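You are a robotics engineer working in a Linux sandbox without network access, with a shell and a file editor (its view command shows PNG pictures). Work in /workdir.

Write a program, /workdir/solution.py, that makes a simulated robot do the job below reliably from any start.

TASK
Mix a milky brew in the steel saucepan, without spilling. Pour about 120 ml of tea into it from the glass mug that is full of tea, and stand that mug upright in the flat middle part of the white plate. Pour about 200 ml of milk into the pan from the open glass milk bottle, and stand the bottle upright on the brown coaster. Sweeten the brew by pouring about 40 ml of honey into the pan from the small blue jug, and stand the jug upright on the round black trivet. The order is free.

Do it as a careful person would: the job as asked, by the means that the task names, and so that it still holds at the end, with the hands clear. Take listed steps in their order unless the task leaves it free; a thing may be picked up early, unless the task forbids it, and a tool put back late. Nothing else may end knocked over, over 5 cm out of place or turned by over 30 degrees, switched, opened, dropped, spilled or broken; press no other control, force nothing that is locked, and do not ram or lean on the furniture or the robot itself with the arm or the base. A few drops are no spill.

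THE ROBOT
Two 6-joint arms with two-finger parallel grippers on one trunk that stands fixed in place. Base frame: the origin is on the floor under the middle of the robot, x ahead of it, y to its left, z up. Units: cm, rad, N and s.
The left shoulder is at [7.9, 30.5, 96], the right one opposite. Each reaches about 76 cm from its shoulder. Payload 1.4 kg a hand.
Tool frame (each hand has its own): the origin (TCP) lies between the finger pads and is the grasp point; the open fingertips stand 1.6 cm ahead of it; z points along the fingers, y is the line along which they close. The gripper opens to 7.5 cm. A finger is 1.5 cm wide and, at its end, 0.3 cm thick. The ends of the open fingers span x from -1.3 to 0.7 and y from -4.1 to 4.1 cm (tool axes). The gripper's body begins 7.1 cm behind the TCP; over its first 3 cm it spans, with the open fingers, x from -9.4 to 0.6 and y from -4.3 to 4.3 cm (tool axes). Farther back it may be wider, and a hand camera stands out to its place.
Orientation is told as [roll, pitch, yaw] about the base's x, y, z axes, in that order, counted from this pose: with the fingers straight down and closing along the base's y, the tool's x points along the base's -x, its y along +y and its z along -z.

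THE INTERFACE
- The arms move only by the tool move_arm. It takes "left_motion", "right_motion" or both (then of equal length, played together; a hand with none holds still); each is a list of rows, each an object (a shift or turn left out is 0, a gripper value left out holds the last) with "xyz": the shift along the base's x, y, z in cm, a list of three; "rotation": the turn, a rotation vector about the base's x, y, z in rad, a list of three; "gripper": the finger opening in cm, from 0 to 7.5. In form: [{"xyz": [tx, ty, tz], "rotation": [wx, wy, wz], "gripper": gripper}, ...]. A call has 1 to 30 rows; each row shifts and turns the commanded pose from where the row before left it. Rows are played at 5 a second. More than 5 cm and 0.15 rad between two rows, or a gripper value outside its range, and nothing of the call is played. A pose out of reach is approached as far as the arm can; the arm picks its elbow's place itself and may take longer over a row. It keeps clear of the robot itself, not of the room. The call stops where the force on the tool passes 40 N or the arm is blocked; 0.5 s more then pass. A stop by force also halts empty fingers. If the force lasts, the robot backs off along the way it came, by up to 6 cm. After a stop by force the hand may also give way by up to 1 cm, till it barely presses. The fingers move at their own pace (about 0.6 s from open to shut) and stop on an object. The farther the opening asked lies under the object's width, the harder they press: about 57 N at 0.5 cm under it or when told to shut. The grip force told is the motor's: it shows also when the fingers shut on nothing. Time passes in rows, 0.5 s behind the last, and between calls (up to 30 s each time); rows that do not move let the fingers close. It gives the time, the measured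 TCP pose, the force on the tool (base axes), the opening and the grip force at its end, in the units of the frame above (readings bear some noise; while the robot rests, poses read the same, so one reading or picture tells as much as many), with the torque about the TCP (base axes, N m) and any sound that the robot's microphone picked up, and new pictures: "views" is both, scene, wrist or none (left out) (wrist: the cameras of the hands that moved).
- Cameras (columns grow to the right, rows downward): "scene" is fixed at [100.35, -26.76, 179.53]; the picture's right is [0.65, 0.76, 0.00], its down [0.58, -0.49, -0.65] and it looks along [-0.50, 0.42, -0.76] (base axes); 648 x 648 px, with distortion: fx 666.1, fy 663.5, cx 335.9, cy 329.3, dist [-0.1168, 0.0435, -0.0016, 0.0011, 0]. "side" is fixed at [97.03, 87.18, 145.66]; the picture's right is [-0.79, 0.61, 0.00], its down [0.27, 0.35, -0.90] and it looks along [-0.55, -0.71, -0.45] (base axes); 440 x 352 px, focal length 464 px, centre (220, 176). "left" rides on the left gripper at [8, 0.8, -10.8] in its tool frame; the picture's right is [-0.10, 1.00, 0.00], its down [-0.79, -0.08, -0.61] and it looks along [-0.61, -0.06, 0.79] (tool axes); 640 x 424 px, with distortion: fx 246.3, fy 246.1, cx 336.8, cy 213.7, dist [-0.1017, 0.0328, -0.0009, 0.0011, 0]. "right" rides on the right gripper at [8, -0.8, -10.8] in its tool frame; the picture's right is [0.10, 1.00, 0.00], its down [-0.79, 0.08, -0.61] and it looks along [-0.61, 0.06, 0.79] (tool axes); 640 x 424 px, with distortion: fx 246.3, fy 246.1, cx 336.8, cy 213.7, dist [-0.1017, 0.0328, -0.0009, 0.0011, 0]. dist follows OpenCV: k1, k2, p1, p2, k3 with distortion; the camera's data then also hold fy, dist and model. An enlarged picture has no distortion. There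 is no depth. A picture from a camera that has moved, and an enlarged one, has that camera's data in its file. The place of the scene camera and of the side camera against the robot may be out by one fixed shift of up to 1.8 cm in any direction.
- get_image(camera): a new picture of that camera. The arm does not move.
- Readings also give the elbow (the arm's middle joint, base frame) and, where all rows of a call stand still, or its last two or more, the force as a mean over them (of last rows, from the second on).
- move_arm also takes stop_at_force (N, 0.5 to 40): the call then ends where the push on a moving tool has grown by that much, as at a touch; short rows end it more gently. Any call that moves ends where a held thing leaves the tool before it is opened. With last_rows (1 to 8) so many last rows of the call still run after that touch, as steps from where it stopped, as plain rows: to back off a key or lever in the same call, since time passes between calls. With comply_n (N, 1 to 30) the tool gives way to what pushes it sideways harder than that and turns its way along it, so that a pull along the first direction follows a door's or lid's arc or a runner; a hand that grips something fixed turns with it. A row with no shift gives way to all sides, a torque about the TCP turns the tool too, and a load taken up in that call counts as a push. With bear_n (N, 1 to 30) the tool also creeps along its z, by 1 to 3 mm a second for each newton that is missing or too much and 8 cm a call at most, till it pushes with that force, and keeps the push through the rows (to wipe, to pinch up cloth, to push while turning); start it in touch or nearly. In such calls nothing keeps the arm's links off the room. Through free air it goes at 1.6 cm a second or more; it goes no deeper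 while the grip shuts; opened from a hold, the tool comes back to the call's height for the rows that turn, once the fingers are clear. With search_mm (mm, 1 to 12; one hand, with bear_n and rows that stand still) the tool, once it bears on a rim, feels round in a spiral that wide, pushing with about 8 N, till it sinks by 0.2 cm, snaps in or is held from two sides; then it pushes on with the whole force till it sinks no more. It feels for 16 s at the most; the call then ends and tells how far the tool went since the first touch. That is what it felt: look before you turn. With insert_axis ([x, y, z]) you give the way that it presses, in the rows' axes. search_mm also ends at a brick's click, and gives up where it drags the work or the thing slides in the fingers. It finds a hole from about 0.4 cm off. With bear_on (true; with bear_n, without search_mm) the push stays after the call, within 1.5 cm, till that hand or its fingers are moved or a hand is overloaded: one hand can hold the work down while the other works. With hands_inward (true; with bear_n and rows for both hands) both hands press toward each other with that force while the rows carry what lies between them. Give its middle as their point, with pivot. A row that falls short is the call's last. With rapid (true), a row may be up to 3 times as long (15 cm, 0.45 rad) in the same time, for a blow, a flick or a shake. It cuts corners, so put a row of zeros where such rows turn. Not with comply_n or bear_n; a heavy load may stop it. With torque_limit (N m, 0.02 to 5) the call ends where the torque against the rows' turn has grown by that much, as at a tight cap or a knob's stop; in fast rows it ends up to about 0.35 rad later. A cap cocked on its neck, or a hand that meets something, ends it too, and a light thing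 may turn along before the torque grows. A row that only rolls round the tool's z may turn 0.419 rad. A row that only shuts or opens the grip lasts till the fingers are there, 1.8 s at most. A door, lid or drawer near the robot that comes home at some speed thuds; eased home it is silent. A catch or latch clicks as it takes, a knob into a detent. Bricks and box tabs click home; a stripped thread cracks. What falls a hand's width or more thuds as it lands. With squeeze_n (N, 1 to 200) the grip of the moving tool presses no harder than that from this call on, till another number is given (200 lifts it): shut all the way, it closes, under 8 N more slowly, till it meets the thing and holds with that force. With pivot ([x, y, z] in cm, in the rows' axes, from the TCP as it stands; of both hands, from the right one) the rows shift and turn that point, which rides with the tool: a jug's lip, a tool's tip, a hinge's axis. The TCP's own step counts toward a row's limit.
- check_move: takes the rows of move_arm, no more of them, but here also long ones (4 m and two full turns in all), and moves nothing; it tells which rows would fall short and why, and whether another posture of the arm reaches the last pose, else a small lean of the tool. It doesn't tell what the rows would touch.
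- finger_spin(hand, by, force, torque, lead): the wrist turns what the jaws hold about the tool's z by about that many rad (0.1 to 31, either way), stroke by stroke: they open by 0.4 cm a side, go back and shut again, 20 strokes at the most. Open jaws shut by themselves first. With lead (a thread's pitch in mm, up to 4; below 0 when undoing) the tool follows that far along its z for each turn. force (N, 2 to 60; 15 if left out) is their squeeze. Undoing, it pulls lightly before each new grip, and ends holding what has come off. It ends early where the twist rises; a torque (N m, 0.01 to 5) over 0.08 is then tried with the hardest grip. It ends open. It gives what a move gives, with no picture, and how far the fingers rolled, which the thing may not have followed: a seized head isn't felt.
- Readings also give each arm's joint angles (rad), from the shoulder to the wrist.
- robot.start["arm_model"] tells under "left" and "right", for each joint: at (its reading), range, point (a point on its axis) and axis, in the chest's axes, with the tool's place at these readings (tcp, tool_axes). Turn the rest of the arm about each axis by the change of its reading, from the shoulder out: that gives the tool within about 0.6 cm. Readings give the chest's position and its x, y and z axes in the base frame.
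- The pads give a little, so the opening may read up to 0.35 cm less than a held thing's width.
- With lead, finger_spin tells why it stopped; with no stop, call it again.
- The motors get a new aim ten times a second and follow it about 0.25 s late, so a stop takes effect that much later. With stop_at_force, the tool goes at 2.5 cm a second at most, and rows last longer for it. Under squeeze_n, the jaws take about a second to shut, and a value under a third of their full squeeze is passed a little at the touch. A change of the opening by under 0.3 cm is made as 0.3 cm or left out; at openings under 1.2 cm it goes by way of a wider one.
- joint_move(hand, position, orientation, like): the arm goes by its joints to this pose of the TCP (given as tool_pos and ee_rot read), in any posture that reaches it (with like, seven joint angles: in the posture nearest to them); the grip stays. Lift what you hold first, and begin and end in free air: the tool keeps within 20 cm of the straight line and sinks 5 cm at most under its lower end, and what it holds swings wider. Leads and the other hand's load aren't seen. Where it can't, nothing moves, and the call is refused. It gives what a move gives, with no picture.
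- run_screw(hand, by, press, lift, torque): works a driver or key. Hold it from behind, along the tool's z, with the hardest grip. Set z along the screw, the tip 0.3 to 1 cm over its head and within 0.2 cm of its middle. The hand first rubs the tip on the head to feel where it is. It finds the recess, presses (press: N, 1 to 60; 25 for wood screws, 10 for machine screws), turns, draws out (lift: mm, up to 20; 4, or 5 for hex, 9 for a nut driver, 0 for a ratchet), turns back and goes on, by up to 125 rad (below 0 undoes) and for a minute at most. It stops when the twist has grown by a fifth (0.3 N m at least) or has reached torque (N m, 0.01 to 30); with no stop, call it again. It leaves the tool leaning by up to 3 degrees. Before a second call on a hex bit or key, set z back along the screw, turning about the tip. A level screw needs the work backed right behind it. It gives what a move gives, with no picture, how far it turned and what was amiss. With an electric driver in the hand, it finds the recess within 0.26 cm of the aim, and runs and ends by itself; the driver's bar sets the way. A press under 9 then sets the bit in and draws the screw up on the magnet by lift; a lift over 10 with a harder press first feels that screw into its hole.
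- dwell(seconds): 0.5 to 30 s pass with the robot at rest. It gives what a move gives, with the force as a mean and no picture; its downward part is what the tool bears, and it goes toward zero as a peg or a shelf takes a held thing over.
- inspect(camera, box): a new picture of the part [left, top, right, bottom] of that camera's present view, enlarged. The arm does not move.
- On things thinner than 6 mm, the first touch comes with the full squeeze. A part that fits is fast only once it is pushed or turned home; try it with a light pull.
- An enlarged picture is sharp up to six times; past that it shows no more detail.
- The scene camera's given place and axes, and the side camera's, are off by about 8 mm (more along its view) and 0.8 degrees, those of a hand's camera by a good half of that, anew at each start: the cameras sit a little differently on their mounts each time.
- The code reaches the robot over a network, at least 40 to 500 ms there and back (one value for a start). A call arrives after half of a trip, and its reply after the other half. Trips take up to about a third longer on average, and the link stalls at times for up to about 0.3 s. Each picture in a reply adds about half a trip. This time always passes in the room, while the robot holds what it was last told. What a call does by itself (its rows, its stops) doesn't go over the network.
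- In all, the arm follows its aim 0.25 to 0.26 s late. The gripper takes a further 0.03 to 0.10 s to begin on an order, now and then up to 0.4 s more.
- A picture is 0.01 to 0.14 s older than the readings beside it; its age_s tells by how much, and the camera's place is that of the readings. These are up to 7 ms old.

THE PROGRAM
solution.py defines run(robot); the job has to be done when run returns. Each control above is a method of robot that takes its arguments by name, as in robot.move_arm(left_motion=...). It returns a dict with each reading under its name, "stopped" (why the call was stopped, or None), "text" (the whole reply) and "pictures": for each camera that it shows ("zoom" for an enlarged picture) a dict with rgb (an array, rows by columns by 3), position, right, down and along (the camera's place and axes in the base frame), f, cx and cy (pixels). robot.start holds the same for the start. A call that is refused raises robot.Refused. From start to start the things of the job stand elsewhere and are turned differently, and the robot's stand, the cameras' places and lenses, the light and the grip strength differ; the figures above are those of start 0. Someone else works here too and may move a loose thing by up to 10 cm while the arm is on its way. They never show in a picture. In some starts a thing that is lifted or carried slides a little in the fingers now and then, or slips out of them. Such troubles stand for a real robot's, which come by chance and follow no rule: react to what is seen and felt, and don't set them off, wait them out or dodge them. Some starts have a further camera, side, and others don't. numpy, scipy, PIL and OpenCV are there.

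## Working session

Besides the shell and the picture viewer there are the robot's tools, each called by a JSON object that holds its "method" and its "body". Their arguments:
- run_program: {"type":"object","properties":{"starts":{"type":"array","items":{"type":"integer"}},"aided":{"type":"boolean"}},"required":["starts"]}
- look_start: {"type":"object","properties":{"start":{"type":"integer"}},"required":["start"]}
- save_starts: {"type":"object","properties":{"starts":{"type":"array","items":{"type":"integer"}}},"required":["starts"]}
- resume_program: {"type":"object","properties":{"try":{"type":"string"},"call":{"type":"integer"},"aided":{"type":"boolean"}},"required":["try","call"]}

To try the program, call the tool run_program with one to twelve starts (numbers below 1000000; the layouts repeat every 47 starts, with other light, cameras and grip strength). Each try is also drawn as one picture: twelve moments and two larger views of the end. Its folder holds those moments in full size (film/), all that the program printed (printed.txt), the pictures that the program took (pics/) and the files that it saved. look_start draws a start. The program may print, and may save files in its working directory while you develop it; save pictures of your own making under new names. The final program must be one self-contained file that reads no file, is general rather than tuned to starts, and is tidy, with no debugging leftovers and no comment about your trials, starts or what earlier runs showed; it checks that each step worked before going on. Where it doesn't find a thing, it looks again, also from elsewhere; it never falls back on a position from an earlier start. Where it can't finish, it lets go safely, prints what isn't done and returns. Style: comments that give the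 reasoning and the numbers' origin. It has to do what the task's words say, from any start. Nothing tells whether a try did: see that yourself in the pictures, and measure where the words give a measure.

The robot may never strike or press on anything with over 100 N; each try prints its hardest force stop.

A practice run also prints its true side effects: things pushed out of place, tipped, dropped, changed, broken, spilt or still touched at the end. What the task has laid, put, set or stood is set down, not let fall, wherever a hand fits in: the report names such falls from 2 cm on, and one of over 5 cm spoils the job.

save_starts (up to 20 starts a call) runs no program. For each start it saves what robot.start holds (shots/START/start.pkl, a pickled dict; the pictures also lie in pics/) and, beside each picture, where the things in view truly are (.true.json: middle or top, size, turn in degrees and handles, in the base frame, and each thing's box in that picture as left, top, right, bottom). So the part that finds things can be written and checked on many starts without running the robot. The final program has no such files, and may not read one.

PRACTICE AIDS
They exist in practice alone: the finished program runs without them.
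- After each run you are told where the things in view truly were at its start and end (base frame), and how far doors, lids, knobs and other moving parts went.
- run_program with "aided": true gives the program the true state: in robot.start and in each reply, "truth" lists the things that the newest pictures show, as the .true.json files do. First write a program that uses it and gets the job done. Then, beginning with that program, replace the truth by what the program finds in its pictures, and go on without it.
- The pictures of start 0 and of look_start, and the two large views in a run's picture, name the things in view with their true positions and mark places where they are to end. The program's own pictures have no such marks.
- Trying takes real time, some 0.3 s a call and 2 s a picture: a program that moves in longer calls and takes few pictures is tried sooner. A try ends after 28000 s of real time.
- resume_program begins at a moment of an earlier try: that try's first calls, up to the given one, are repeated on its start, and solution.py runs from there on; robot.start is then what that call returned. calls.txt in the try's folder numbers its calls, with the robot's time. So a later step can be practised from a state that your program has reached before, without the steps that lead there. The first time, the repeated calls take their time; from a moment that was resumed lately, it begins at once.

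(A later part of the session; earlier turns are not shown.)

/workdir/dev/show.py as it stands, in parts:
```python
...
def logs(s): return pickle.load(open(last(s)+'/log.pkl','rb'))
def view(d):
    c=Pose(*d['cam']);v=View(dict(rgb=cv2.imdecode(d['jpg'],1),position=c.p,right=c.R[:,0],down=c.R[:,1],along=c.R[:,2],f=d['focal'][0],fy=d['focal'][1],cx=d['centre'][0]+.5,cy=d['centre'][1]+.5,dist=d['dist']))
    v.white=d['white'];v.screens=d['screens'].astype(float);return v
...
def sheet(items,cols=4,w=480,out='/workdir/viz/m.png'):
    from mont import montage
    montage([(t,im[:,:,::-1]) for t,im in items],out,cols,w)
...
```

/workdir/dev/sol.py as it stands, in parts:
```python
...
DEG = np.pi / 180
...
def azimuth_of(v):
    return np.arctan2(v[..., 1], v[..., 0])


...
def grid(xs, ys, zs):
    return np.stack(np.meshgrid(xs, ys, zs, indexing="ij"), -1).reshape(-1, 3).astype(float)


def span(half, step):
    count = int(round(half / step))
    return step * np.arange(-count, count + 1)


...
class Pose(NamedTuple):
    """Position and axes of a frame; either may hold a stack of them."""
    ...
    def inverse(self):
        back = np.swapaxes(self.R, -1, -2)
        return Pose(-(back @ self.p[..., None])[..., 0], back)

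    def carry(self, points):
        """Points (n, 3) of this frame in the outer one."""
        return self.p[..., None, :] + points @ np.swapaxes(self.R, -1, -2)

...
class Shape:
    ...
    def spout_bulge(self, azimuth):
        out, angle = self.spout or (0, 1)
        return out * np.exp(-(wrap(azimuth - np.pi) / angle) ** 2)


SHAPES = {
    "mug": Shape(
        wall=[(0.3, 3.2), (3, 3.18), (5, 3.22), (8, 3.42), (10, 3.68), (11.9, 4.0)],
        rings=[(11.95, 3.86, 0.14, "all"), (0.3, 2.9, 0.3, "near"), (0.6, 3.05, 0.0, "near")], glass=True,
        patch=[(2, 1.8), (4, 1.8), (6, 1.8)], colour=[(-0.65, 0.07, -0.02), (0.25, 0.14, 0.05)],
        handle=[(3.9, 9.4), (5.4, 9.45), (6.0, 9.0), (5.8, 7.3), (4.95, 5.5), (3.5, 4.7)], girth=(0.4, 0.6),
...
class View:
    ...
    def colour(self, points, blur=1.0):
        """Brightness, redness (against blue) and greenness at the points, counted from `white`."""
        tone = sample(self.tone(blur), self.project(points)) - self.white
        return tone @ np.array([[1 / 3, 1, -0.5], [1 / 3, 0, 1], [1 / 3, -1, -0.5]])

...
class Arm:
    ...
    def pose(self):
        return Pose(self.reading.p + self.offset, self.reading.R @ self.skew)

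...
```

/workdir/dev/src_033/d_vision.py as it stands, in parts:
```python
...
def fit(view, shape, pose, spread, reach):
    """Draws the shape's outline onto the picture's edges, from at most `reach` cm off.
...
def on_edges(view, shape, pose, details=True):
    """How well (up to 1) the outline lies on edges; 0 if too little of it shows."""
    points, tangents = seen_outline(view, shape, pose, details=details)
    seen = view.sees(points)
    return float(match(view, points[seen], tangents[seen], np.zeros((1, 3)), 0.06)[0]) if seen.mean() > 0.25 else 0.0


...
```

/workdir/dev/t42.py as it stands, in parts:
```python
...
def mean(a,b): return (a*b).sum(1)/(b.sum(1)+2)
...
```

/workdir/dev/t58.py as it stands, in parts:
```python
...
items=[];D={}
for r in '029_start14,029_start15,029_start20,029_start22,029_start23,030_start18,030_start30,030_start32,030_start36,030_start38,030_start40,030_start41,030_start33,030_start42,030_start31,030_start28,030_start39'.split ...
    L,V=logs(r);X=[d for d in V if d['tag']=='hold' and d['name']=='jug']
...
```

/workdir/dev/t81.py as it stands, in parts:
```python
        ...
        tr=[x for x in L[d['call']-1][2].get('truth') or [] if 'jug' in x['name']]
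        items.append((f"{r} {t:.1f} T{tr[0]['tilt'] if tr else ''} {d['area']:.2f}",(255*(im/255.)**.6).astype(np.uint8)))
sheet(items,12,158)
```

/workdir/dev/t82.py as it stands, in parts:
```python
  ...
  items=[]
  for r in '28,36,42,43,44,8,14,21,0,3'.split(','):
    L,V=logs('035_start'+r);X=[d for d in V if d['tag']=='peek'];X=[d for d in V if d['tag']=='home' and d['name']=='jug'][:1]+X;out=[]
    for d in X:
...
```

View /workdir/viz/m.png

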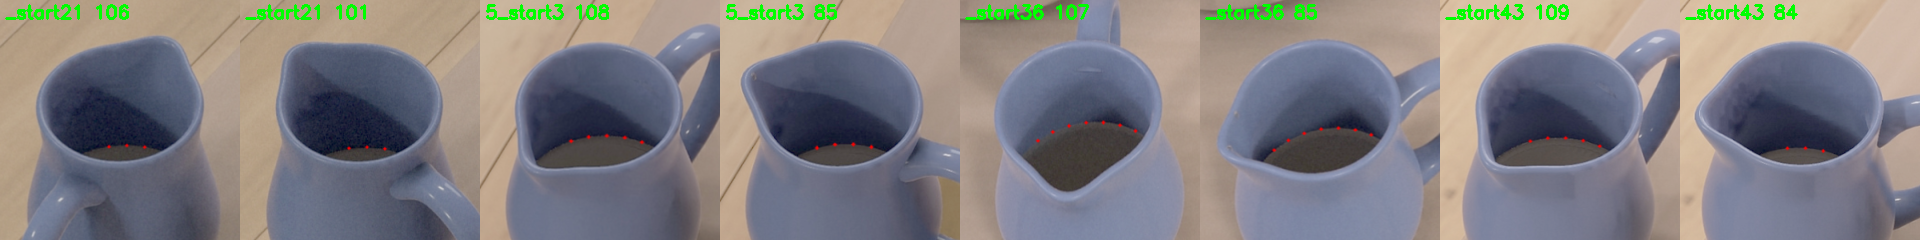

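```bash
cd /workdir/dev; export OMP_NUM_THREADS=1; cat > t83.py <<'EOF'
from show import *
def maps(view,pose,step=.05):
    level=[9.87]
    g=grid(np.arange(-4.6,-1.2,step), span(1.6, step), level)
    return view.colour(pose.carry(g),.75).reshape(len(np.arange(-4.6,-1.2,step)),-1,3)
items=[]
for r in '28,36,42,43,44,8,14,21'.split(','):
    L,V=logs('035_start'+r);I=[i for i,d in enumerate(V) if d['tag']=='spout']
    rd=np.array([np.arccos(V[i]['pose'][1][2,2])/DEG for i in I]);tr=np.array([[x for x in L[V[i]['call']-1][2]['truth'] if 'jug' in x['name']][0]['tilt'] for i in I])
    off=np.mean((tr-rd)[-12:-4]);print(r,'off %.1f'%off,np.round(tr-rd,1))
    for i,t in list(zip(I,rd+off))[-12:-3]:
        d=V[i-1];m=maps(view(d),Pose(*d['pose']));base=np.median(m[-16:,10:-10].reshape(-1,3),0);m=m-base
        y=m@[0,.5,1]
        print('   %.1f'%t,*['%.2f'%((y[:-16,10:-10]>th).sum()*.0025) for th in(.2,.35,.5,.65,.8)],'| max %.2f'%np.sort(y[:-16,10:-10].ravel())[-30],'green %.2f'%np.sort(m[:-16,10:-10,2].ravel())[-30],end=' ;')
        items.append((f'{r} {t:.1f}',np.clip(np.dstack([m[::-1,:,0]*0,m[::-1,:,2]*600,m[::-1,:,1]*200]),0,255).astype(np.uint8)))
    print()
sheet(items,9,150)
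EOF
python3 t83.py | tr ';' '\n' | grep -v '^$'
```

```text
28 off -1.6 [-1.7 -1.2 -1.8 -1.8 -1.7 -1.8 -1.9 -1.8 -1.1 -2.  -1.5 -1.7 -1.  -1.  -2.  -2.  -1.9]
   59.2 0.00 0.00 0.00 0.00 0.00 | max 0.05 green 0.03 
   60.3 0.00 0.00 0.00 0.00 0.00 | max 0.06 green 0.04 
   61.2 0.00 0.00 0.00 0.00 0.00 | max 0.14 green 0.10 
   62.5 0.38 0.00 0.00 0.00 0.00 | max 0.30 green 0.16 
   63.4 0.27 0.10 0.00 0.00 0.00 | max 0.37 green 0.18 
   63.9 0.41 0.19 0.03 0.00 0.00 | max 0.45 green 0.20 
   65.1 0.77 0.39 0.13 0.00 0.00 | max 0.55 green 0.23 
   70.4 1.91 1.01 0.61 0.26 0.00 | max 0.72 green 0.30 
   70.4 1.76 0.89 0.55 0.24 0.00 | max 0.73 green 0.31 
36 off -1.4 [-2.  -1.8 -2.8 -2.6 -2.  -0.8 -1.1 -1.2 -1.  -1.3 -1.5 -1.5 -1.5 -1.4 -1.4]
   54.2 0.28 0.00 0.00 0.00 0.00 | max 0.31 green 0.09 
   58.6 0.26 0.00 0.00 0.00 0.00 | max 0.30 green 0.09 
   58.4 0.26 0.00 0.00 0.00 0.00 | max 0.29 green 0.08 
   60.7 0.89 0.27 0.00 0.00 0.00 | max 0.42 green 0.24 
   61.7 1.46 0.76 0.15 0.00 0.00 | max 0.53 green 0.28 
   62.5 0.84 0.30 0.11 0.00 0.00 | max 0.52 green 0.26 
   63.8 1.35 0.59 0.34 0.11 0.00 | max 0.70 green 0.32 
   70.0 2.84 2.19 1.76 0.92 0.48 | max 0.99 green 0.43 
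   70.1 2.67 2.02 1.56 0.78 0.40 | max 0.97 green 0.42 
42 off 0.1 [-0.1  0.2  0.2  0.1  0.3 -0.2  0.2  0.2 -0.2  0.2 -0.8 -0.8 -0.8 -0.8]
   57.9 0.20 0.00 0.00 0.00 0.00 | max 0.29 green 0.08 
   59.0 0.38 0.00 0.00 0.00 0.00 | max 0.32 green 0.10 
   59.8 0.37 0.00 0.00 0.00 0.00 | max 0.31 green 0.09 
   61.3 1.14 0.31 0.00 0.00 0.00 | max 0.42 green 0.10 
   61.9 1.82 0.82 0.00 0.00 0.00 | max 0.47 green 0.18 
   62.9 3.06 1.54 0.12 0.00 0.00 | max 0.51 green 0.20 
   64.2 2.21 1.16 0.57 0.22 0.00 | max 0.71 green 0.30 
   67.9 3.45 2.54 1.93 1.45 0.58 | max 0.91 green 0.37 
   67.9 3.13 2.21 1.73 1.28 0.53 | max 0.91 green 0.36 
43 off -0.8 [-0.7 -0.9 -0.4 -0.9 -0.9 -0.8 -0.8 -0.7 -0.8 -0.9 -0.8 -0.4 -0.4 -0.3 -0.3 -0.3]
   59.2 0.02 0.00 0.00 0.00 0.00 | max 0.14 green 0.05 
   60.1 0.02 0.00 0.00 0.00 0.00 | max 0.13 green 0.06 
   61.0 0.18 0.00 0.00 0.00 0.00 | max 0.25 green 0.15 
   62.0 0.66 0.22 0.00 0.00 0.00 | max 0.39 green 0.22 
   63.0 0.46 0.20 0.07 0.00 0.00 | max 0.49 green 0.25 
   64.1 0.72 0.44 0.24 0.10 0.01 | max 0.68 green 0.32 
   65.0 1.05 0.67 0.42 0.27 0.13 | max 0.86 green 0.39 
   70.6 2.20 1.67 0.99 0.70 0.46 | max 1.02 green 0.44 
   70.6 1.98 1.48 0.89 0.62 0.39 | max 1.01 green 0.43 
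44 off -0.2 [-1.1 -1.5 -1.1 -1.6 -1.4 -1.1  0.2 -0.3  0.7  0.5 -0.3  0.4  0.4  0.4  0.4  0.4]
   60.2 0.18 0.00 0.00 0.00 0.00 | max 0.23 green 0.15 
   60.9 0.26 0.00 0.00 0.00 0.00 | max 0.26 green 0.14 
   60.7 0.42 0.04 0.00 0.00 0.00 | max 0.33 green 0.14 
   63.1 0.86 0.36 0.20 0.06 0.00 | max 0.63 green 0.25 
   64.2 0.88 0.53 0.33 0.18 0.06 | max 0.78 green 0.28 
   65.4 1.73 1.02 0.64 0.42 0.24 | max 0.98 green 0.37 
   66.1 1.94 1.32 0.78 0.54 0.36 | max 1.04 green 0.39 
   72.4 2.85 2.09 1.59 0.93 0.60 | max 1.12 green 0.44 
   72.4 2.40 1.85 1.33 0.77 0.47 | max 1.06 green 0.41 
8 off 0.4 [ 0.7  0.5  0.2  0.1  0.   0.2  0.7 -0.   0.8  0.7  0.3  0.3  0.3  0.3  0.3]
   59.3 0.00 0.00 0.00 0.00 0.00 | max 0.12 green 0.05 
   60.4 0.00 0.00 0.00 0.00 0.00 | max 0.15 green 0.08 
   61.2 0.15 0.00 0.00 0.00 0.00 | max 0.22 green 0.12 
   62.6 0.59 0.19 0.00 0.00 0.00 | max 0.37 green 0.18 
   63.4 0.37 0.19 0.04 0.00 0.00 | max 0.48 green 0.20 
   64.5 0.70 0.43 0.26 0.12 0.00 | max 0.69 green 0.29 
   65.7 1.34 0.70 0.48 0.29 0.10 | max 0.84 green 0.32 
   70.0 2.06 1.26 0.83 0.55 0.28 | max 0.91 green 0.36 
   70.0 1.88 1.02 0.71 0.45 0.20 | max 0.89 green 0.35 
14 off -2.1 [-2.2 -1.9 -2.4 -2.1 -2.  -2.1 -2.  -1.9 -2.3 -1.9 -1.9 -2.6 -2.  -2.4 -2.4 -2.4 -2.4 -2.4]
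   59.8 0.00 0.00 0.00 0.00 0.00 | max 0.12 green 0.06 
   60.8 0.00 0.00 0.00 0.00 0.00 | max 0.13 green 0.08 
   61.2 0.01 0.00 0.00 0.00 0.00 | max 0.16 green 0.12 
   62.7 0.32 0.04 0.00 0.00 0.00 | max 0.32 green 0.19 
   63.7 0.39 0.23 0.11 0.04 0.00 | max 0.57 green 0.28 
   64.5 0.50 0.34 0.21 0.12 0.04 | max 0.73 green 0.34 
   65.9 1.01 0.60 0.39 0.23 0.11 | max 0.83 green 0.37 
   71.3 1.89 1.23 0.85 0.65 0.46 | max 1.07 green 0.48 
   71.3 1.65 1.02 0.76 0.60 0.42 | max 1.08 green 0.48 
21 off -1.7 [-1.6 -1.9 -1.2 -2.  -1.8 -1.7 -1.9 -2.  -2.  -1.2 -1.2 -1.9 -1.8 -1.8 -1.8 -1.8]
   58.1 0.00 0.00 0.00 0.00 0.00 | max 0.16 green 0.05 
   59.0 0.00 0.00 0.00 0.00 0.00 | max 0.17 green 0.06 
   60.1 0.00 0.00 0.00 0.00 0.00 | max 0.15 green 0.07 
   61.3 0.34 0.00 0.00 0.00 0.00 | max 0.27 green 0.17 
   62.3 0.55 0.03 0.00 0.00 0.00 | max 0.33 green 0.20 
   63.5 0.45 0.20 0.06 0.00 0.00 | max 0.47 green 0.24 
   64.5 0.68 0.42 0.23 0.09 0.00 | max 0.66 green 0.31 
   67.2 1.70 0.88 0.60 0.38 0.18 | max 0.88 green 0.39 
   67.1 1.64 0.84 0.56 0.35 0.15 | max 0.87 green 0.38 
```

View /workdir/viz/m.png

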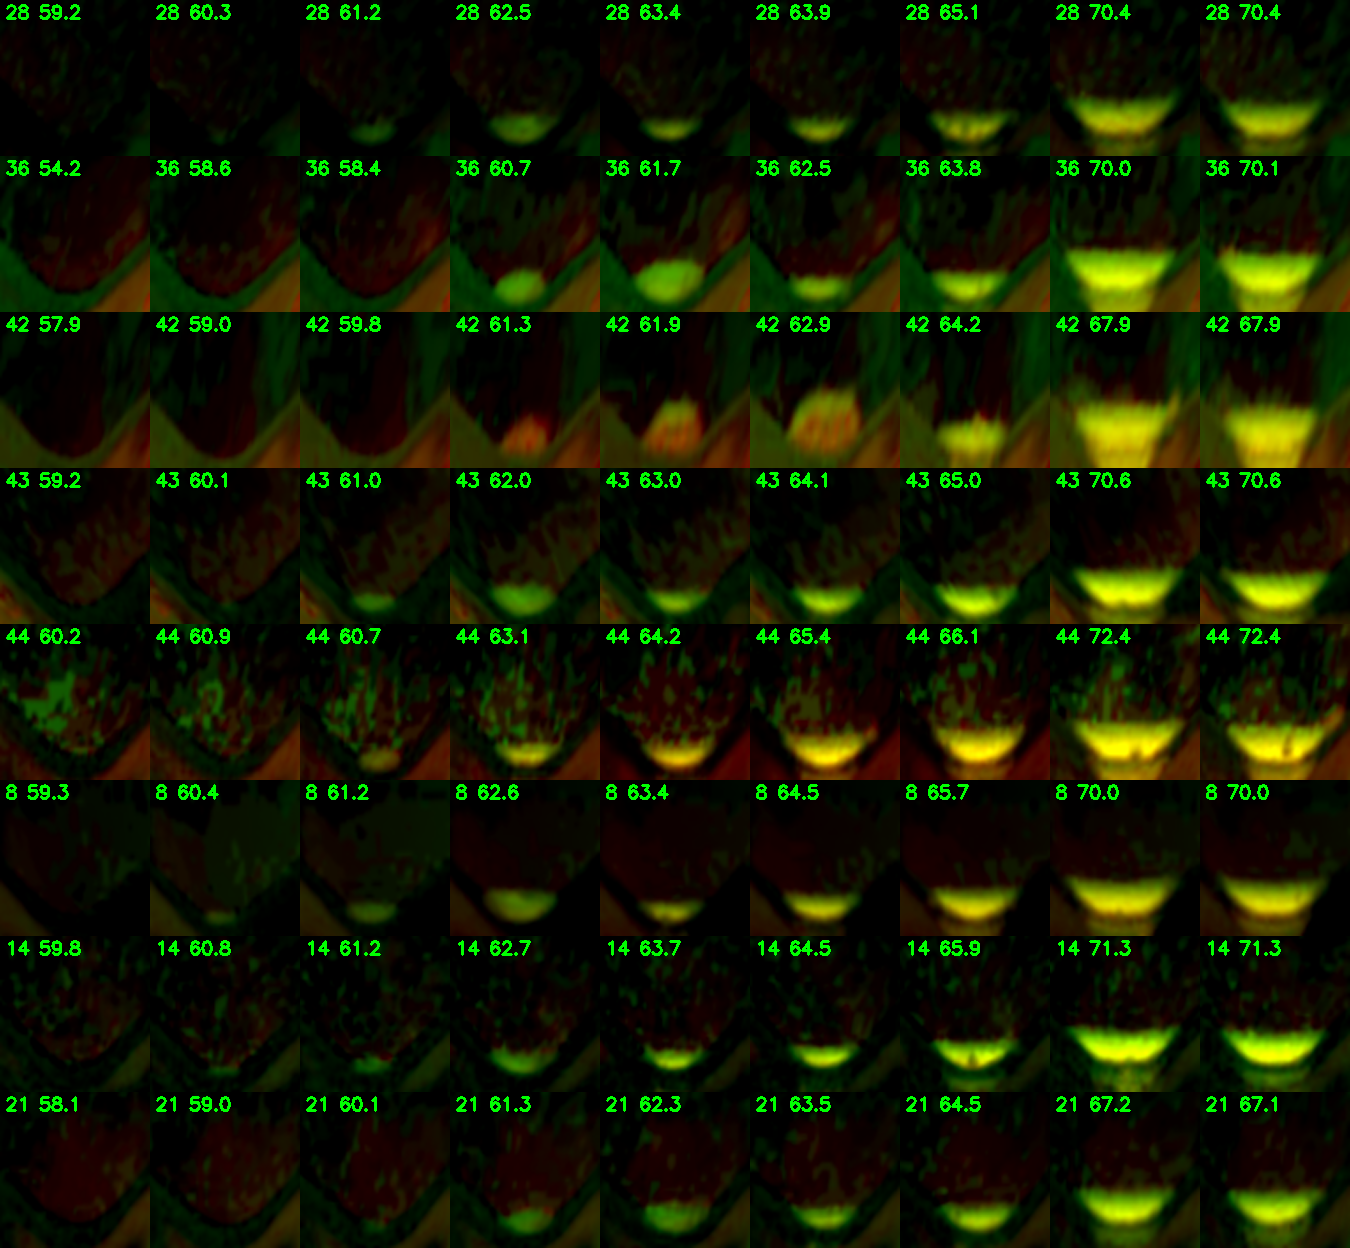

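```bash
cd /workdir/dev; export OMP_NUM_THREADS=1; cat > t84.py <<'EOF'
from show import *
def yellowness(view,pose,w=1.1):
    step, level = 0.05, [SHAPES["jug"].height - 0.1]
    spout, inside = (view.colour(pose.carry(grid(np.arange(*ends, step), span(w, step), level)), 0.75) @ [0, 0.5, 1] for ends in [(-4.6, -2.0), (-2.0, -1.2)])
    return float(np.sort(spout)[-30]-np.median(inside))
for run in sorted(glob.glob('/workdir/runs/03[0234]_*')):
    r=run.split('/')[-1];L,V=logs(r)
    X=[d for d in V if d['tag']=='hold' and d['name']=='jug' and d['pose'][1][2,2]<.62]
    if X: print(r.replace('_start',' '),*['%.0f:%.2f'%(np.arccos(d['pose'][1][2,2])/DEG,yellowness(view(d),Pose(*d['pose']))) for d in X])
EOF
python3 t84.py
```

```text
030 18 59:0.20 61:0.21 63:0.34 65:0.43 57:0.08 58:0.08 61:0.10 62:0.13 65:0.35 67:0.58 69:0.81 85:0.42 86:0.40
030 28 57:0.05 59:0.05 61:0.04 63:0.12 65:0.29 67:0.57 69:0.74 84:0.43 85:0.36
030 30 57:0.10 59:0.10 61:0.10 63:0.09 65:0.29 67:0.59 69:0.88 85:0.55 86:0.49
030 31 59:0.13 61:0.15 63:0.33 65:0.35 67:0.58 69:0.72 71:0.79 72:0.78 75:0.71 94:0.57 94:0.54
030 32 56:0.25 58:0.26 61:0.42 63:0.61 65:0.98 82:0.64 82:0.59
030 33 59:0.17 61:0.32 63:0.50 65:0.70 67:0.87 83:0.62 84:0.55
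030 36 57:0.31 58:0.31 61:0.30 63:0.40 64:0.62 67:1.06 83:0.67 84:0.59
030 38 57:0.17 59:0.17 61:0.17 63:0.34 65:0.54 67:0.84 83:0.51 84:0.45
030 39 57:0.33 59:0.31 61:0.34 63:0.55 65:0.96 78:1.19 81:1.05
030 40 57:0.25 59:0.25 61:0.25 63:0.42 65:0.68 67:0.93 83:0.66 83:0.53
030 41 57:0.19 59:0.17 61:0.18 63:0.45 65:0.82 82:0.60 83:0.53
030 42 57:0.32 59:0.32 61:0.33 63:0.62 65:0.79 67:1.17 82:0.67 83:0.58
032 18 53:0.12 55:0.13 58:0.12 59:0.12 61:0.13 63:0.24 65:0.39 67:0.71 83:0.42 85:0.38
032 30 54:0.13 56:0.11 58:0.10 60:0.11 62:0.10 64:0.11 66:0.28 84:0.96 84:0.91
032 31 53:0.11 55:0.09 57:0.09 59:0.09 61:0.11 63:0.14 66:0.37 67:0.62 83:0.80 84:0.78
032 33 53:0.17 54:0.16 57:0.15 59:0.12 61:0.28 63:0.40 65:0.80 81:0.89 82:0.48
032 36 55:0.31 57:0.32 59:0.29 61:0.24 63:0.31 65:0.54 80:1.07 82:0.61
032 39 53:0.32 55:0.31 57:0.34 59:0.34 61:0.34 63:0.62 79:1.20 80:1.12
032 43 53:0.25 55:0.25 57:0.26 59:0.21 61:0.23 63:0.45 80:0.99 81:0.91
032 44 53:0.31 55:0.26 57:0.23 59:0.23 61:0.22 63:0.49 80:1.04 81:0.90
032 45 53:0.24 55:0.23 57:0.22 59:0.31 60:0.56 63:1.03 80:0.54 81:0.56
032 46 53:0.10 55:0.10 57:0.12 59:0.11 61:0.13 64:0.18 66:0.39 82:0.85 83:0.80
032 51 53:0.21 55:0.20 57:0.19 59:0.20 61:0.36 79:0.96 79:0.93
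032 52 54:0.25 56:0.24 57:0.24 60:0.24 62:0.23 64:0.43 80:0.90 81:0.84
033 100 54:0.46 56:0.46 58:0.41 60:0.43 62:0.45 63:0.46 66:0.45 68:0.53 84:1.03 84:0.92
033 101 53:0.28 55:0.27 57:0.24 59:0.24 61:0.26 63:0.44 80:0.98 81:0.92
033 102 55:0.11 57:0.12 59:0.12 61:0.12 63:0.37 80:0.75 80:0.69
033 103 53:0.19 55:0.17 57:0.20 59:0.49 76:1.01 77:0.97
033 104 53:0.24 55:0.22 57:0.20 59:0.20 61:0.30 63:0.50 81:1.03 82:0.48
033 105 54:0.18 55:0.18 57:0.18 59:0.13 61:0.13 64:0.26 81:0.96 82:0.83
033 106 53:0.21 55:0.21 57:0.20 59:0.21 61:0.24 63:0.48 80:0.92 80:0.89
033 129 53:0.34 55:0.32 57:0.27 61:0.34 61:0.36 63:0.38 81:1.09 81:0.99
033 94 53:0.19 55:0.20 57:0.21 59:0.19 61:0.22 63:0.46 80:1.09 81:0.99
033 95 53:0.25 55:0.24 57:0.19 61:0.19 61:0.21 64:0.54 78:0.85 81:0.54
033 96 54:0.19 55:0.17 58:0.15 59:0.16 61:0.16 63:0.15 66:0.52 84:0.90 84:0.42
033 97 53:0.33 55:0.31 56:0.31 59:0.28 61:0.27 63:0.46 80:1.06 81:1.01
034 107 53:0.25 55:0.23 57:0.21 59:0.20 61:0.19 63:0.42 80:0.97 81:0.91
034 108 53:0.19 55:0.18 57:0.17 59:0.18 61:0.18 64:0.26 65:0.45 67:0.69 84:0.49 84:0.43
034 109 53:0.25 55:0.24 58:0.24 60:0.22 61:0.24 63:0.49 78:0.92 81:0.57
034 110 53:0.19 55:0.18 57:0.19 59:0.19 61:0.21 63:0.49 80:0.98 80:0.93
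034 111 53:0.09 55:0.09 57:0.12 59:0.12 61:0.15 63:0.29 80:0.80 81:0.76
034 113 53:0.18 55:0.17 57:0.16 59:0.15 62:0.28 63:0.46 79:1.02 80:0.95
034 114 53:0.09 55:0.08 56:0.10 59:0.11 59:0.31 75:1.11 76:1.11
034 115 55:0.18 57:0.17 59:0.21 61:0.20 63:0.34 79:0.81 80:0.78
034 116 53:0.22 55:0.21 57:0.22 59:0.18 61:0.30 79:0.88 79:0.85
034 117 53:0.33 55:0.32 56:0.32 59:0.30 61:0.40 78:1.00 78:0.90
034 149 54:0.14 56:0.15 57:0.16 59:0.17 61:0.19 63:0.41 80:0.90 81:0.86
034 176 52:0.22 55:0.23 56:0.18 59:0.21 60:0.20 63:0.55 81:0.90 82:0.49
```

```bash
cd /workdir/dev; export OMP_NUM_THREADS=1; cat > t84.py <<'EOF'
from show import *
J=SHAPES['jug']
G=grid(np.arange(-4.4,-1.2,.05), span(1.1, .05), [9.87])
INS=np.hypot(G[:,0],G[:,1])<2.75+J.spout_bulge(azimuth_of(G))
def ymap(view,pose):
    m=view.colour(pose.carry(G),.75)@[0,.5,1];return m-np.median(m[G[:,0]>-2])
def top(m): return np.sort(m)[-30]
res=[]
for run in sorted(glob.glob('/workdir/runs/03[02345]_*')):
    r=run.split('/')[-1];L,V=logs(r)
    if r in('035_start0','035_start3'): continue
    X=[d for d in V if d['tag']=='hold' and d['name']=='jug' and d['pose'][1][2,2]<.62]
    if r=='030_start18': X=X[4:]
    if not X: continue
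    M=[ymap(view(d),Pose(*d['pose'])) for d in X];t=np.array([np.arccos(d['pose'][1][2,2])/DEG for d in X])
    A=np.array([top(m[INS]) for m in M]);B=np.array([top(m-M[0]) for m in M])
    tr=np.array([([x['tilt'] for x in L[d['call']-1][2].get('truth') or [] if 'jug' in x['name']]or[np.nan])[0] for d in X]);k=t<76
    off=np.mean((tr-t)[k][-5:]);o=[]
    for Y in(A,B):
        th=.6*max(Y.max(),.7);i=np.argmax(Y>th)
        o.append(np.interp(th,Y[i-1:i+1],t[i-1:i+1])+off if k[i] and r[:3] in('030','035') else np.nan)
    print(r.replace('_start',' '),'base in %.2f diff %.2f'%(A[:3].max(),B[:3].max()),'max %.2f %.2f'%(A.max(),B.max()),np.round(o,1),end=' | ' if len(res)%2==0 else '\n');res.append(o)
res=np.array(res);print();print(np.nanmean(res,0),np.nanstd(res,0))
EOF
python3 t84.py
```

```text
Traceback (most recent call last):
  File "/workdir/dev/t84.py", line 21, in <module>
    o.append(np.interp(th,Y[i-1:i+1],t[i-1:i+1])+off if k[i] and r[:3] in('030','035') else np.nan)
             ~~~~~~~~~^^^^^^^^^^^^^^^^^^^^^^^^^^
ValueError: array of sample points is empty
```

```bash
cd /workdir/dev; export OMP_NUM_THREADS=1; sed -i "s/if k\[i\] and r/if i and k[i] and r/" t84.py; python3 t84.py
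```

```text
030 18 base in 0.09 diff 0.12 max 0.33 0.86 [ nan 63.5] | 030 28 base in 0.05 diff 0.08 max 0.31 0.76 [ nan 63.6]
030 30 base in 0.09 diff 0.08 max 0.44 0.88 [ nan 63.3] | 030 31 base in 0.14 diff 0.24 max 0.71 0.71 [68.  64.4]
030 32 base in 0.11 diff 0.38 max 0.54 0.92 [ nan 63.6] | 030 33 base in 0.41 diff 0.36 max 0.50 0.71 [ nan 63.7]
030 36 base in 0.14 diff 0.10 max 0.55 0.98 [ nan 63.7] | 030 38 base in 0.09 diff 0.11 max 0.40 0.81 [ nan 63.1]
030 39 base in 0.14 diff 0.15 max 0.78 1.16 [ nan 63.1] | 030 40 base in 0.17 diff 0.11 max 0.50 0.74 [ nan 63.9]
030 41 base in 0.16 diff 0.15 max 0.46 0.80 [ nan 62.8] | 030 42 base in 0.14 diff 0.25 max 0.55 1.07 [66.4 64.4]
032 18 base in 0.11 diff 0.07 max 0.35 0.64 [nan nan] | 032 30 base in 0.12 diff 0.05 max 0.85 0.92 [nan nan]
032 31 base in 0.11 diff 0.05 max 0.57 0.76 [nan nan] | 032 33 base in 0.12 diff 0.07 max 0.62 0.82 [nan nan]
032 36 base in 0.13 diff 0.08 max 0.74 1.00 [nan nan] | 032 39 base in 0.12 diff 0.07 max 0.82 1.11 [nan nan]
032 43 base in 0.13 diff 0.09 max 0.59 0.95 [nan nan] | 032 44 base in 0.21 diff 0.10 max 0.68 0.91 [nan nan]
032 45 base in 0.13 diff 0.09 max 0.46 1.03 [nan nan] | 032 46 base in 0.09 diff 0.07 max 0.63 0.84 [nan nan]
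032 51 base in 0.19 diff 0.11 max 0.84 0.82 [nan nan] | 032 52 base in 0.13 diff 0.10 max 0.65 0.83 [nan nan]
033 100 base in 0.17 diff 0.16 max 0.97 0.96 [nan nan] | 033 101 base in 0.15 diff 0.06 max 0.66 0.87 [nan nan]
033 102 base in 0.06 diff 0.08 max 0.69 0.70 [nan nan] | 033 103 base in 0.16 diff 0.09 max 0.86 0.91 [nan nan]
033 104 base in 0.17 diff 0.11 max 0.75 0.97 [nan nan] | 033 105 base in 0.13 diff 0.07 max 0.68 0.88 [nan nan]
033 106 base in 0.11 diff 0.08 max 0.87 0.92 [nan nan] | 033 129 base in 0.22 diff 0.09 max 0.96 0.95 [nan nan]
033 94 base in 0.12 diff 0.10 max 0.67 1.01 [nan nan] | 033 95 base in 0.11 diff 0.08 max 0.71 0.76 [nan nan]
033 96 base in 0.13 diff 0.05 max 0.69 0.79 [nan nan] | 033 97 base in 0.12 diff 0.12 max 0.92 1.04 [nan nan]
034 107 base in 0.18 diff 0.10 max 0.64 0.89 [nan nan] | 034 108 base in 0.16 diff 0.08 max 0.38 0.65 [nan nan]
034 109 base in 0.12 diff 0.08 max 0.53 0.91 [nan nan] | 034 110 base in 0.15 diff 0.08 max 0.73 0.96 [nan nan]
034 111 base in 0.08 diff 0.07 max 0.75 0.74 [nan nan] | 034 113 base in 0.16 diff 0.08 max 0.86 0.89 [nan nan]
034 114 base in 0.09 diff 0.06 max 0.95 1.15 [nan nan] | 034 115 base in 0.18 diff 0.13 max 0.71 0.74 [nan nan]
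034 116 base in 0.17 diff 0.12 max 0.58 0.82 [nan nan] | 034 117 base in 0.16 diff 0.15 max 0.77 0.92 [nan nan]
034 149 base in 0.09 diff 0.08 max 0.65 0.88 [nan nan] | 034 176 base in 0.19 diff 0.15 max 0.56 0.83 [nan nan]
035 14 base in 0.12 diff 0.10 max 0.64 1.02 [68.7 63.8] | 035 21 base in 0.13 diff 0.09 max 0.35 0.82 [ nan 63.7]
035 28 base in 0.06 diff 0.06 max 0.25 0.76 [ nan 63.6] | 035 36 base in 0.12 diff 0.09 max 0.57 0.96 [68.3 63.2]
035 42 base in 0.05 diff 0.05 max 0.66 0.91 [61.2 62.5] | 035 43 base in 0.12 diff 0.05 max 0.29 0.99 [ nan 63.8]
035 44 base in 0.23 diff 0.10 max 0.57 1.06 [70. 64.] | 035 8 base in 0.06 diff 0.07 max 0.30 0.92 [ nan 63.5]

[67.11 63.55] [2.86 0.47]
```

```bash
cd /workdir/dev; export OMP_NUM_THREADS=1; cat > t85.py <<'EOF'
from show import *
J=SHAPES['jug']
for r in '28,36,42,43,44,8,14,21'.split(','):
    L,V=logs('035_start'+r)
    X=[d for d in V if d['tag']=='hold' and d['name']=='jug' and d['pose'][1][2,2]<.62]
    tr=np.array([[x['tilt'] for x in L[d['call']-1][2].get('truth') or [] if 'jug' in x['name']][0] for d in X])
    hold=Pose(*X[0]['tool']).inverse()@Pose(*X[0]['pose']);h0=hold;A=[];B=[];S=[]
    for d in X:
        v=view(d);tool=Pose(*d['tool']);g=tool@hold
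        f,_=fit(v,J,g,[.2]*3+[.02,.02,.04],.3);S.append(on_edges(v,J,f)-on_edges(v,J,Pose(*d['pose'])));hold=tool.inverse()@f
        A.append(np.arccos(f.R[2,2])/DEG-np.arccos((tool@h0).R[2,2])/DEG);B.append(np.arccos(d['pose'][1][2,2])/DEG-np.arccos((tool@h0).R[2,2])/DEG)
    t0=np.array([np.arccos((Pose(*d['tool'])@h0).R[2,2])/DEG for d in X])
    print(r,'true',np.round(tr-t0,1),'\n   free',np.round(A,1),'\n   used',np.round(B,1),'\n   gain',np.round(S,2))
EOF
python3 t85.py; sed -n '/^def fit/,/^def peaks/p' ../src/d_vision.py
```

```text
28 true [-1.7 -1.2 -1.8 -1.8 -1.7 -1.8 -1.9 -1.8 -1.1 -2.  -1.5 -1.7 -1.  -1.  -2.  -2.  -1.9] 
   free [ 0.   0.2  0.3  0.3  0.4  0.4  0.4  0.4  0.2  0.1  0.1 -0.   0.3  0.3  0.4  0.3  0.4] 
   used [-0. -0.  0.  0.  0.  0.  0. -0.  0.  0.  0.  0.  0.  0.  0.  0.  0.] 
   gain [0.   0.04 0.02 0.02 0.05 0.03 0.02 0.03 0.03 0.03 0.03 0.02 0.01 0.02 0.02 0.01 0.01]
36 true [ -2.   -2.1  -5.7 -10.5  -9.9 -10.3 -10.6 -10.6 -10.5 -10.8 -10.  -11.  -10.9 -10.9 -10.9] 
   free [-0.2 -0.4 -0.8 -3.1 -4.2 -5.2 -5.6 -5.8 -6.1 -6.4 -6.8 -7.2 -7.3 -7.3 -7.4] 
   used [ 0.  -0.3 -4.  -7.9 -7.9 -9.5 -9.5 -9.5 -9.5 -9.5 -9.5 -9.5 -9.5 -9.5 -9.5] 
   gain [ 0.01 -0.   -0.07 -0.17 -0.03 -0.1  -0.09 -0.06 -0.08 -0.07 -0.06 -0.06 -0.03 -0.02 -0.02]
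42 true [-0.1  0.2  0.2  0.1  0.3 -0.2  0.2  0.2 -0.2  0.2 -0.8 -0.8 -0.8 -0.8] 
   free [-0.2 -0.2 -0.3 -0.5 -0.5 -0.5 -0.5 -0.6 -0.9 -0.9 -1.  -1.  -1.  -1. ] 
   used [0. 0. 0. 0. 0. 0. 0. 0. 0. 0. 0. 0. 0. 0.] 
   gain [0.03 0.02 0.04 0.03 0.04 0.02 0.02 0.03 0.03 0.02 0.06 0.06 0.05 0.05]
43 true [-0.7 -1.1 -0.7 -1.1 -1.2 -1.1 -1.1 -1.2 -1.3 -1.4 -1.3 -0.9 -0.9 -0.9 -0.9 -0.8] 
   free [-0.2 -0.2 -0.4 -0.3 -0.2 -0.2 -0.2 -0.4 -0.4 -0.5 -0.5 -0.2 -0.1 -0.  -0.  -0. ] 
   used [ 0.  -0.3 -0.2 -0.2 -0.2 -0.2 -0.4 -0.5 -0.5 -0.5 -0.5 -0.5 -0.5 -0.5 -0.5 -0.5] 
   gain [ 0.01 -0.01  0.    0.01  0.01  0.   -0.   -0.    0.    0.    0.03  0.03  0.01  0.    0.    0.01]
44 true [-1.1 -1.5 -1.1 -1.6 -1.4 -1.1 -1.4 -1.9 -0.9 -1.1 -1.8 -1.1 -1.1 -1.1 -1.1 -1.1] 
   free [-0.3 -0.5 -0.7 -0.7 -0.7 -0.7 -0.9 -1.  -1.1 -1.1 -1.1 -1.  -1.1 -1.1 -1.2 -1.1] 
   used [-0.  -0.  -0.   0.  -0.  -0.  -1.6 -1.6 -1.6 -1.6 -1.6 -1.6 -1.6 -1.6 -1.6 -1.6] 
   gain [ 0.02  0.02  0.05  0.02  0.03  0.02 -0.03 -0.03 -0.03 -0.02 -0.01 -0.01 -0.01 -0.    0.01 -0.  ]
8 true [0.7 1.1 0.9 0.7 0.6 0.8 1.4 0.6 1.5 1.3 1.  1.  1.  1.  1. ] 
   free [0.7 1.  1.2 1.2 1.1 1.  0.7 0.7 0.7 0.8 1.  0.9 0.8 0.7 0.8] 
   used [-0.   0.6  0.6  0.6  0.6  0.6  0.6  0.6  0.6  0.6  0.6  0.6  0.6  0.6  0.6] 
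   gain [0.01 0.01 0.05 0.03 0.03 0.   0.   0.01 0.01 0.02 0.04 0.02 0.02 0.03 0.01]
14 true [-2.2 -1.9 -2.4 -2.1 -2.  -2.1 -2.  -1.9 -2.3 -1.9 -1.9 -2.6 -2.  -2.4 -2.4 -2.4 -2.4 -2.4] 
   free [0.3 0.4 0.5 0.5 0.6 0.6 0.6 0.8 0.7 0.6 0.4 0.3 0.3 0.4 0.3 0.3 0.3 0.3] 
   used [0. 0. 0. 0. 0. 0. 0. 0. 0. 0. 0. 0. 0. 0. 0. 0. 0. 0.] 
   gain [-0.    0.01  0.01  0.04  0.01  0.04  0.02 -0.02  0.01 -0.02  0.01  0.03  0.01 -0.    0.01  0.01  0.01 -0.  ]
21 true [-1.6 -1.9 -1.2 -2.  -1.8 -1.7 -1.9 -2.  -2.  -1.2 -1.2 -1.9 -1.8 -1.8 -1.8 -1.8] 
   free [0.2 0.3 0.4 0.5 0.5 0.6 0.6 0.7 0.7 0.7 0.9 0.9 0.9 1.  1.  1. ] 
   used [ 0.  0. -0. -0. -0. -0.  0.  0. -0.  0.  0.  0. -0. -0.  0.  0.] 
   gain [-0.02 -0.01  0.    0.01  0.   -0.01  0.01  0.01  0.04  0.02 -0.02  0.01  0.04  0.   -0.01 -0.  ]
def fit(view, shape, pose, spread, reach):
    """Draws the shape's outline onto the picture's edges, from at most `reach` cm off.
    `spread` is how far the pose may be wrong (three shifts, three turns).
    Gives the pose and the share of its visible outline that lies on edges."""
    middle = np.array([0, 0, shape.height / 2])
    stiffness, moved = 1 / (np.array(spread, float) + 1e-5) ** 2, np.zeros(6)
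    scale = view.scale(pose.carry(middle)[0])
    for width in np.geomspace(reach * scale / 2, min(reach * scale / 2, max(0.05 * scale, 1.25)), 7):
        points, tangents = seen_outline(view, shape, pose)
        seen = view.sees(points)
        if seen.sum() < max(10, 0.2 * len(seen)):
            return pose, 0.0
        points, centre = points[seen], pose.carry(middle)[0]
        pixels, normals = view.normals(points, tangents[seen])
        slopes = np.stack([((view.project(points + 0.01 * e) - pixels) * normals).sum(1) / 0.01 for e in np.eye(3)], -1)
        slopes = np.hstack([slopes, np.cross(points - centre, slopes)])
        blur = float(np.clip(width / 3, 0.75, 3))
        offsets = np.arange(-3 * width, 3 * width + 1e-6, max(0.6 * blur, width / 8))
        profile, step = view.edge_profile(pixels, normals, offsets, blur), np.zeros(6)
        # Each point is drawn to the mean of the edges near it, the harder the more distinct they are.
        for narrowing in np.linspace(1, 0.58, 8):
            window = np.exp(-0.5 * ((offsets - (slopes @ step)[:, None]) / (width * narrowing)) ** 2)
            mass = (profile * window).sum(1)
            aims = (profile * window) @ offsets / (mass + 1e-9)
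            weights = mass / (mass + 0.15 * window.sum(1) + 1e-9) / (2 * width ** 2)
            step = np.linalg.solve(slopes.T @ (weights[:, None] * slopes) + np.diag(stiffness),
                                   slopes.T @ (weights * aims) - stiffness * moved)
        moved += step
        R = turn(step[3:]) @ pose.R
        pose = Pose(centre + step[:3] - R @ middle, R)
    return pose, float(np.mean([np.interp(at, offsets, row) for at, row in zip(slopes @ step, profile)]))


def peaks(shifts, scores, count, apart):
```

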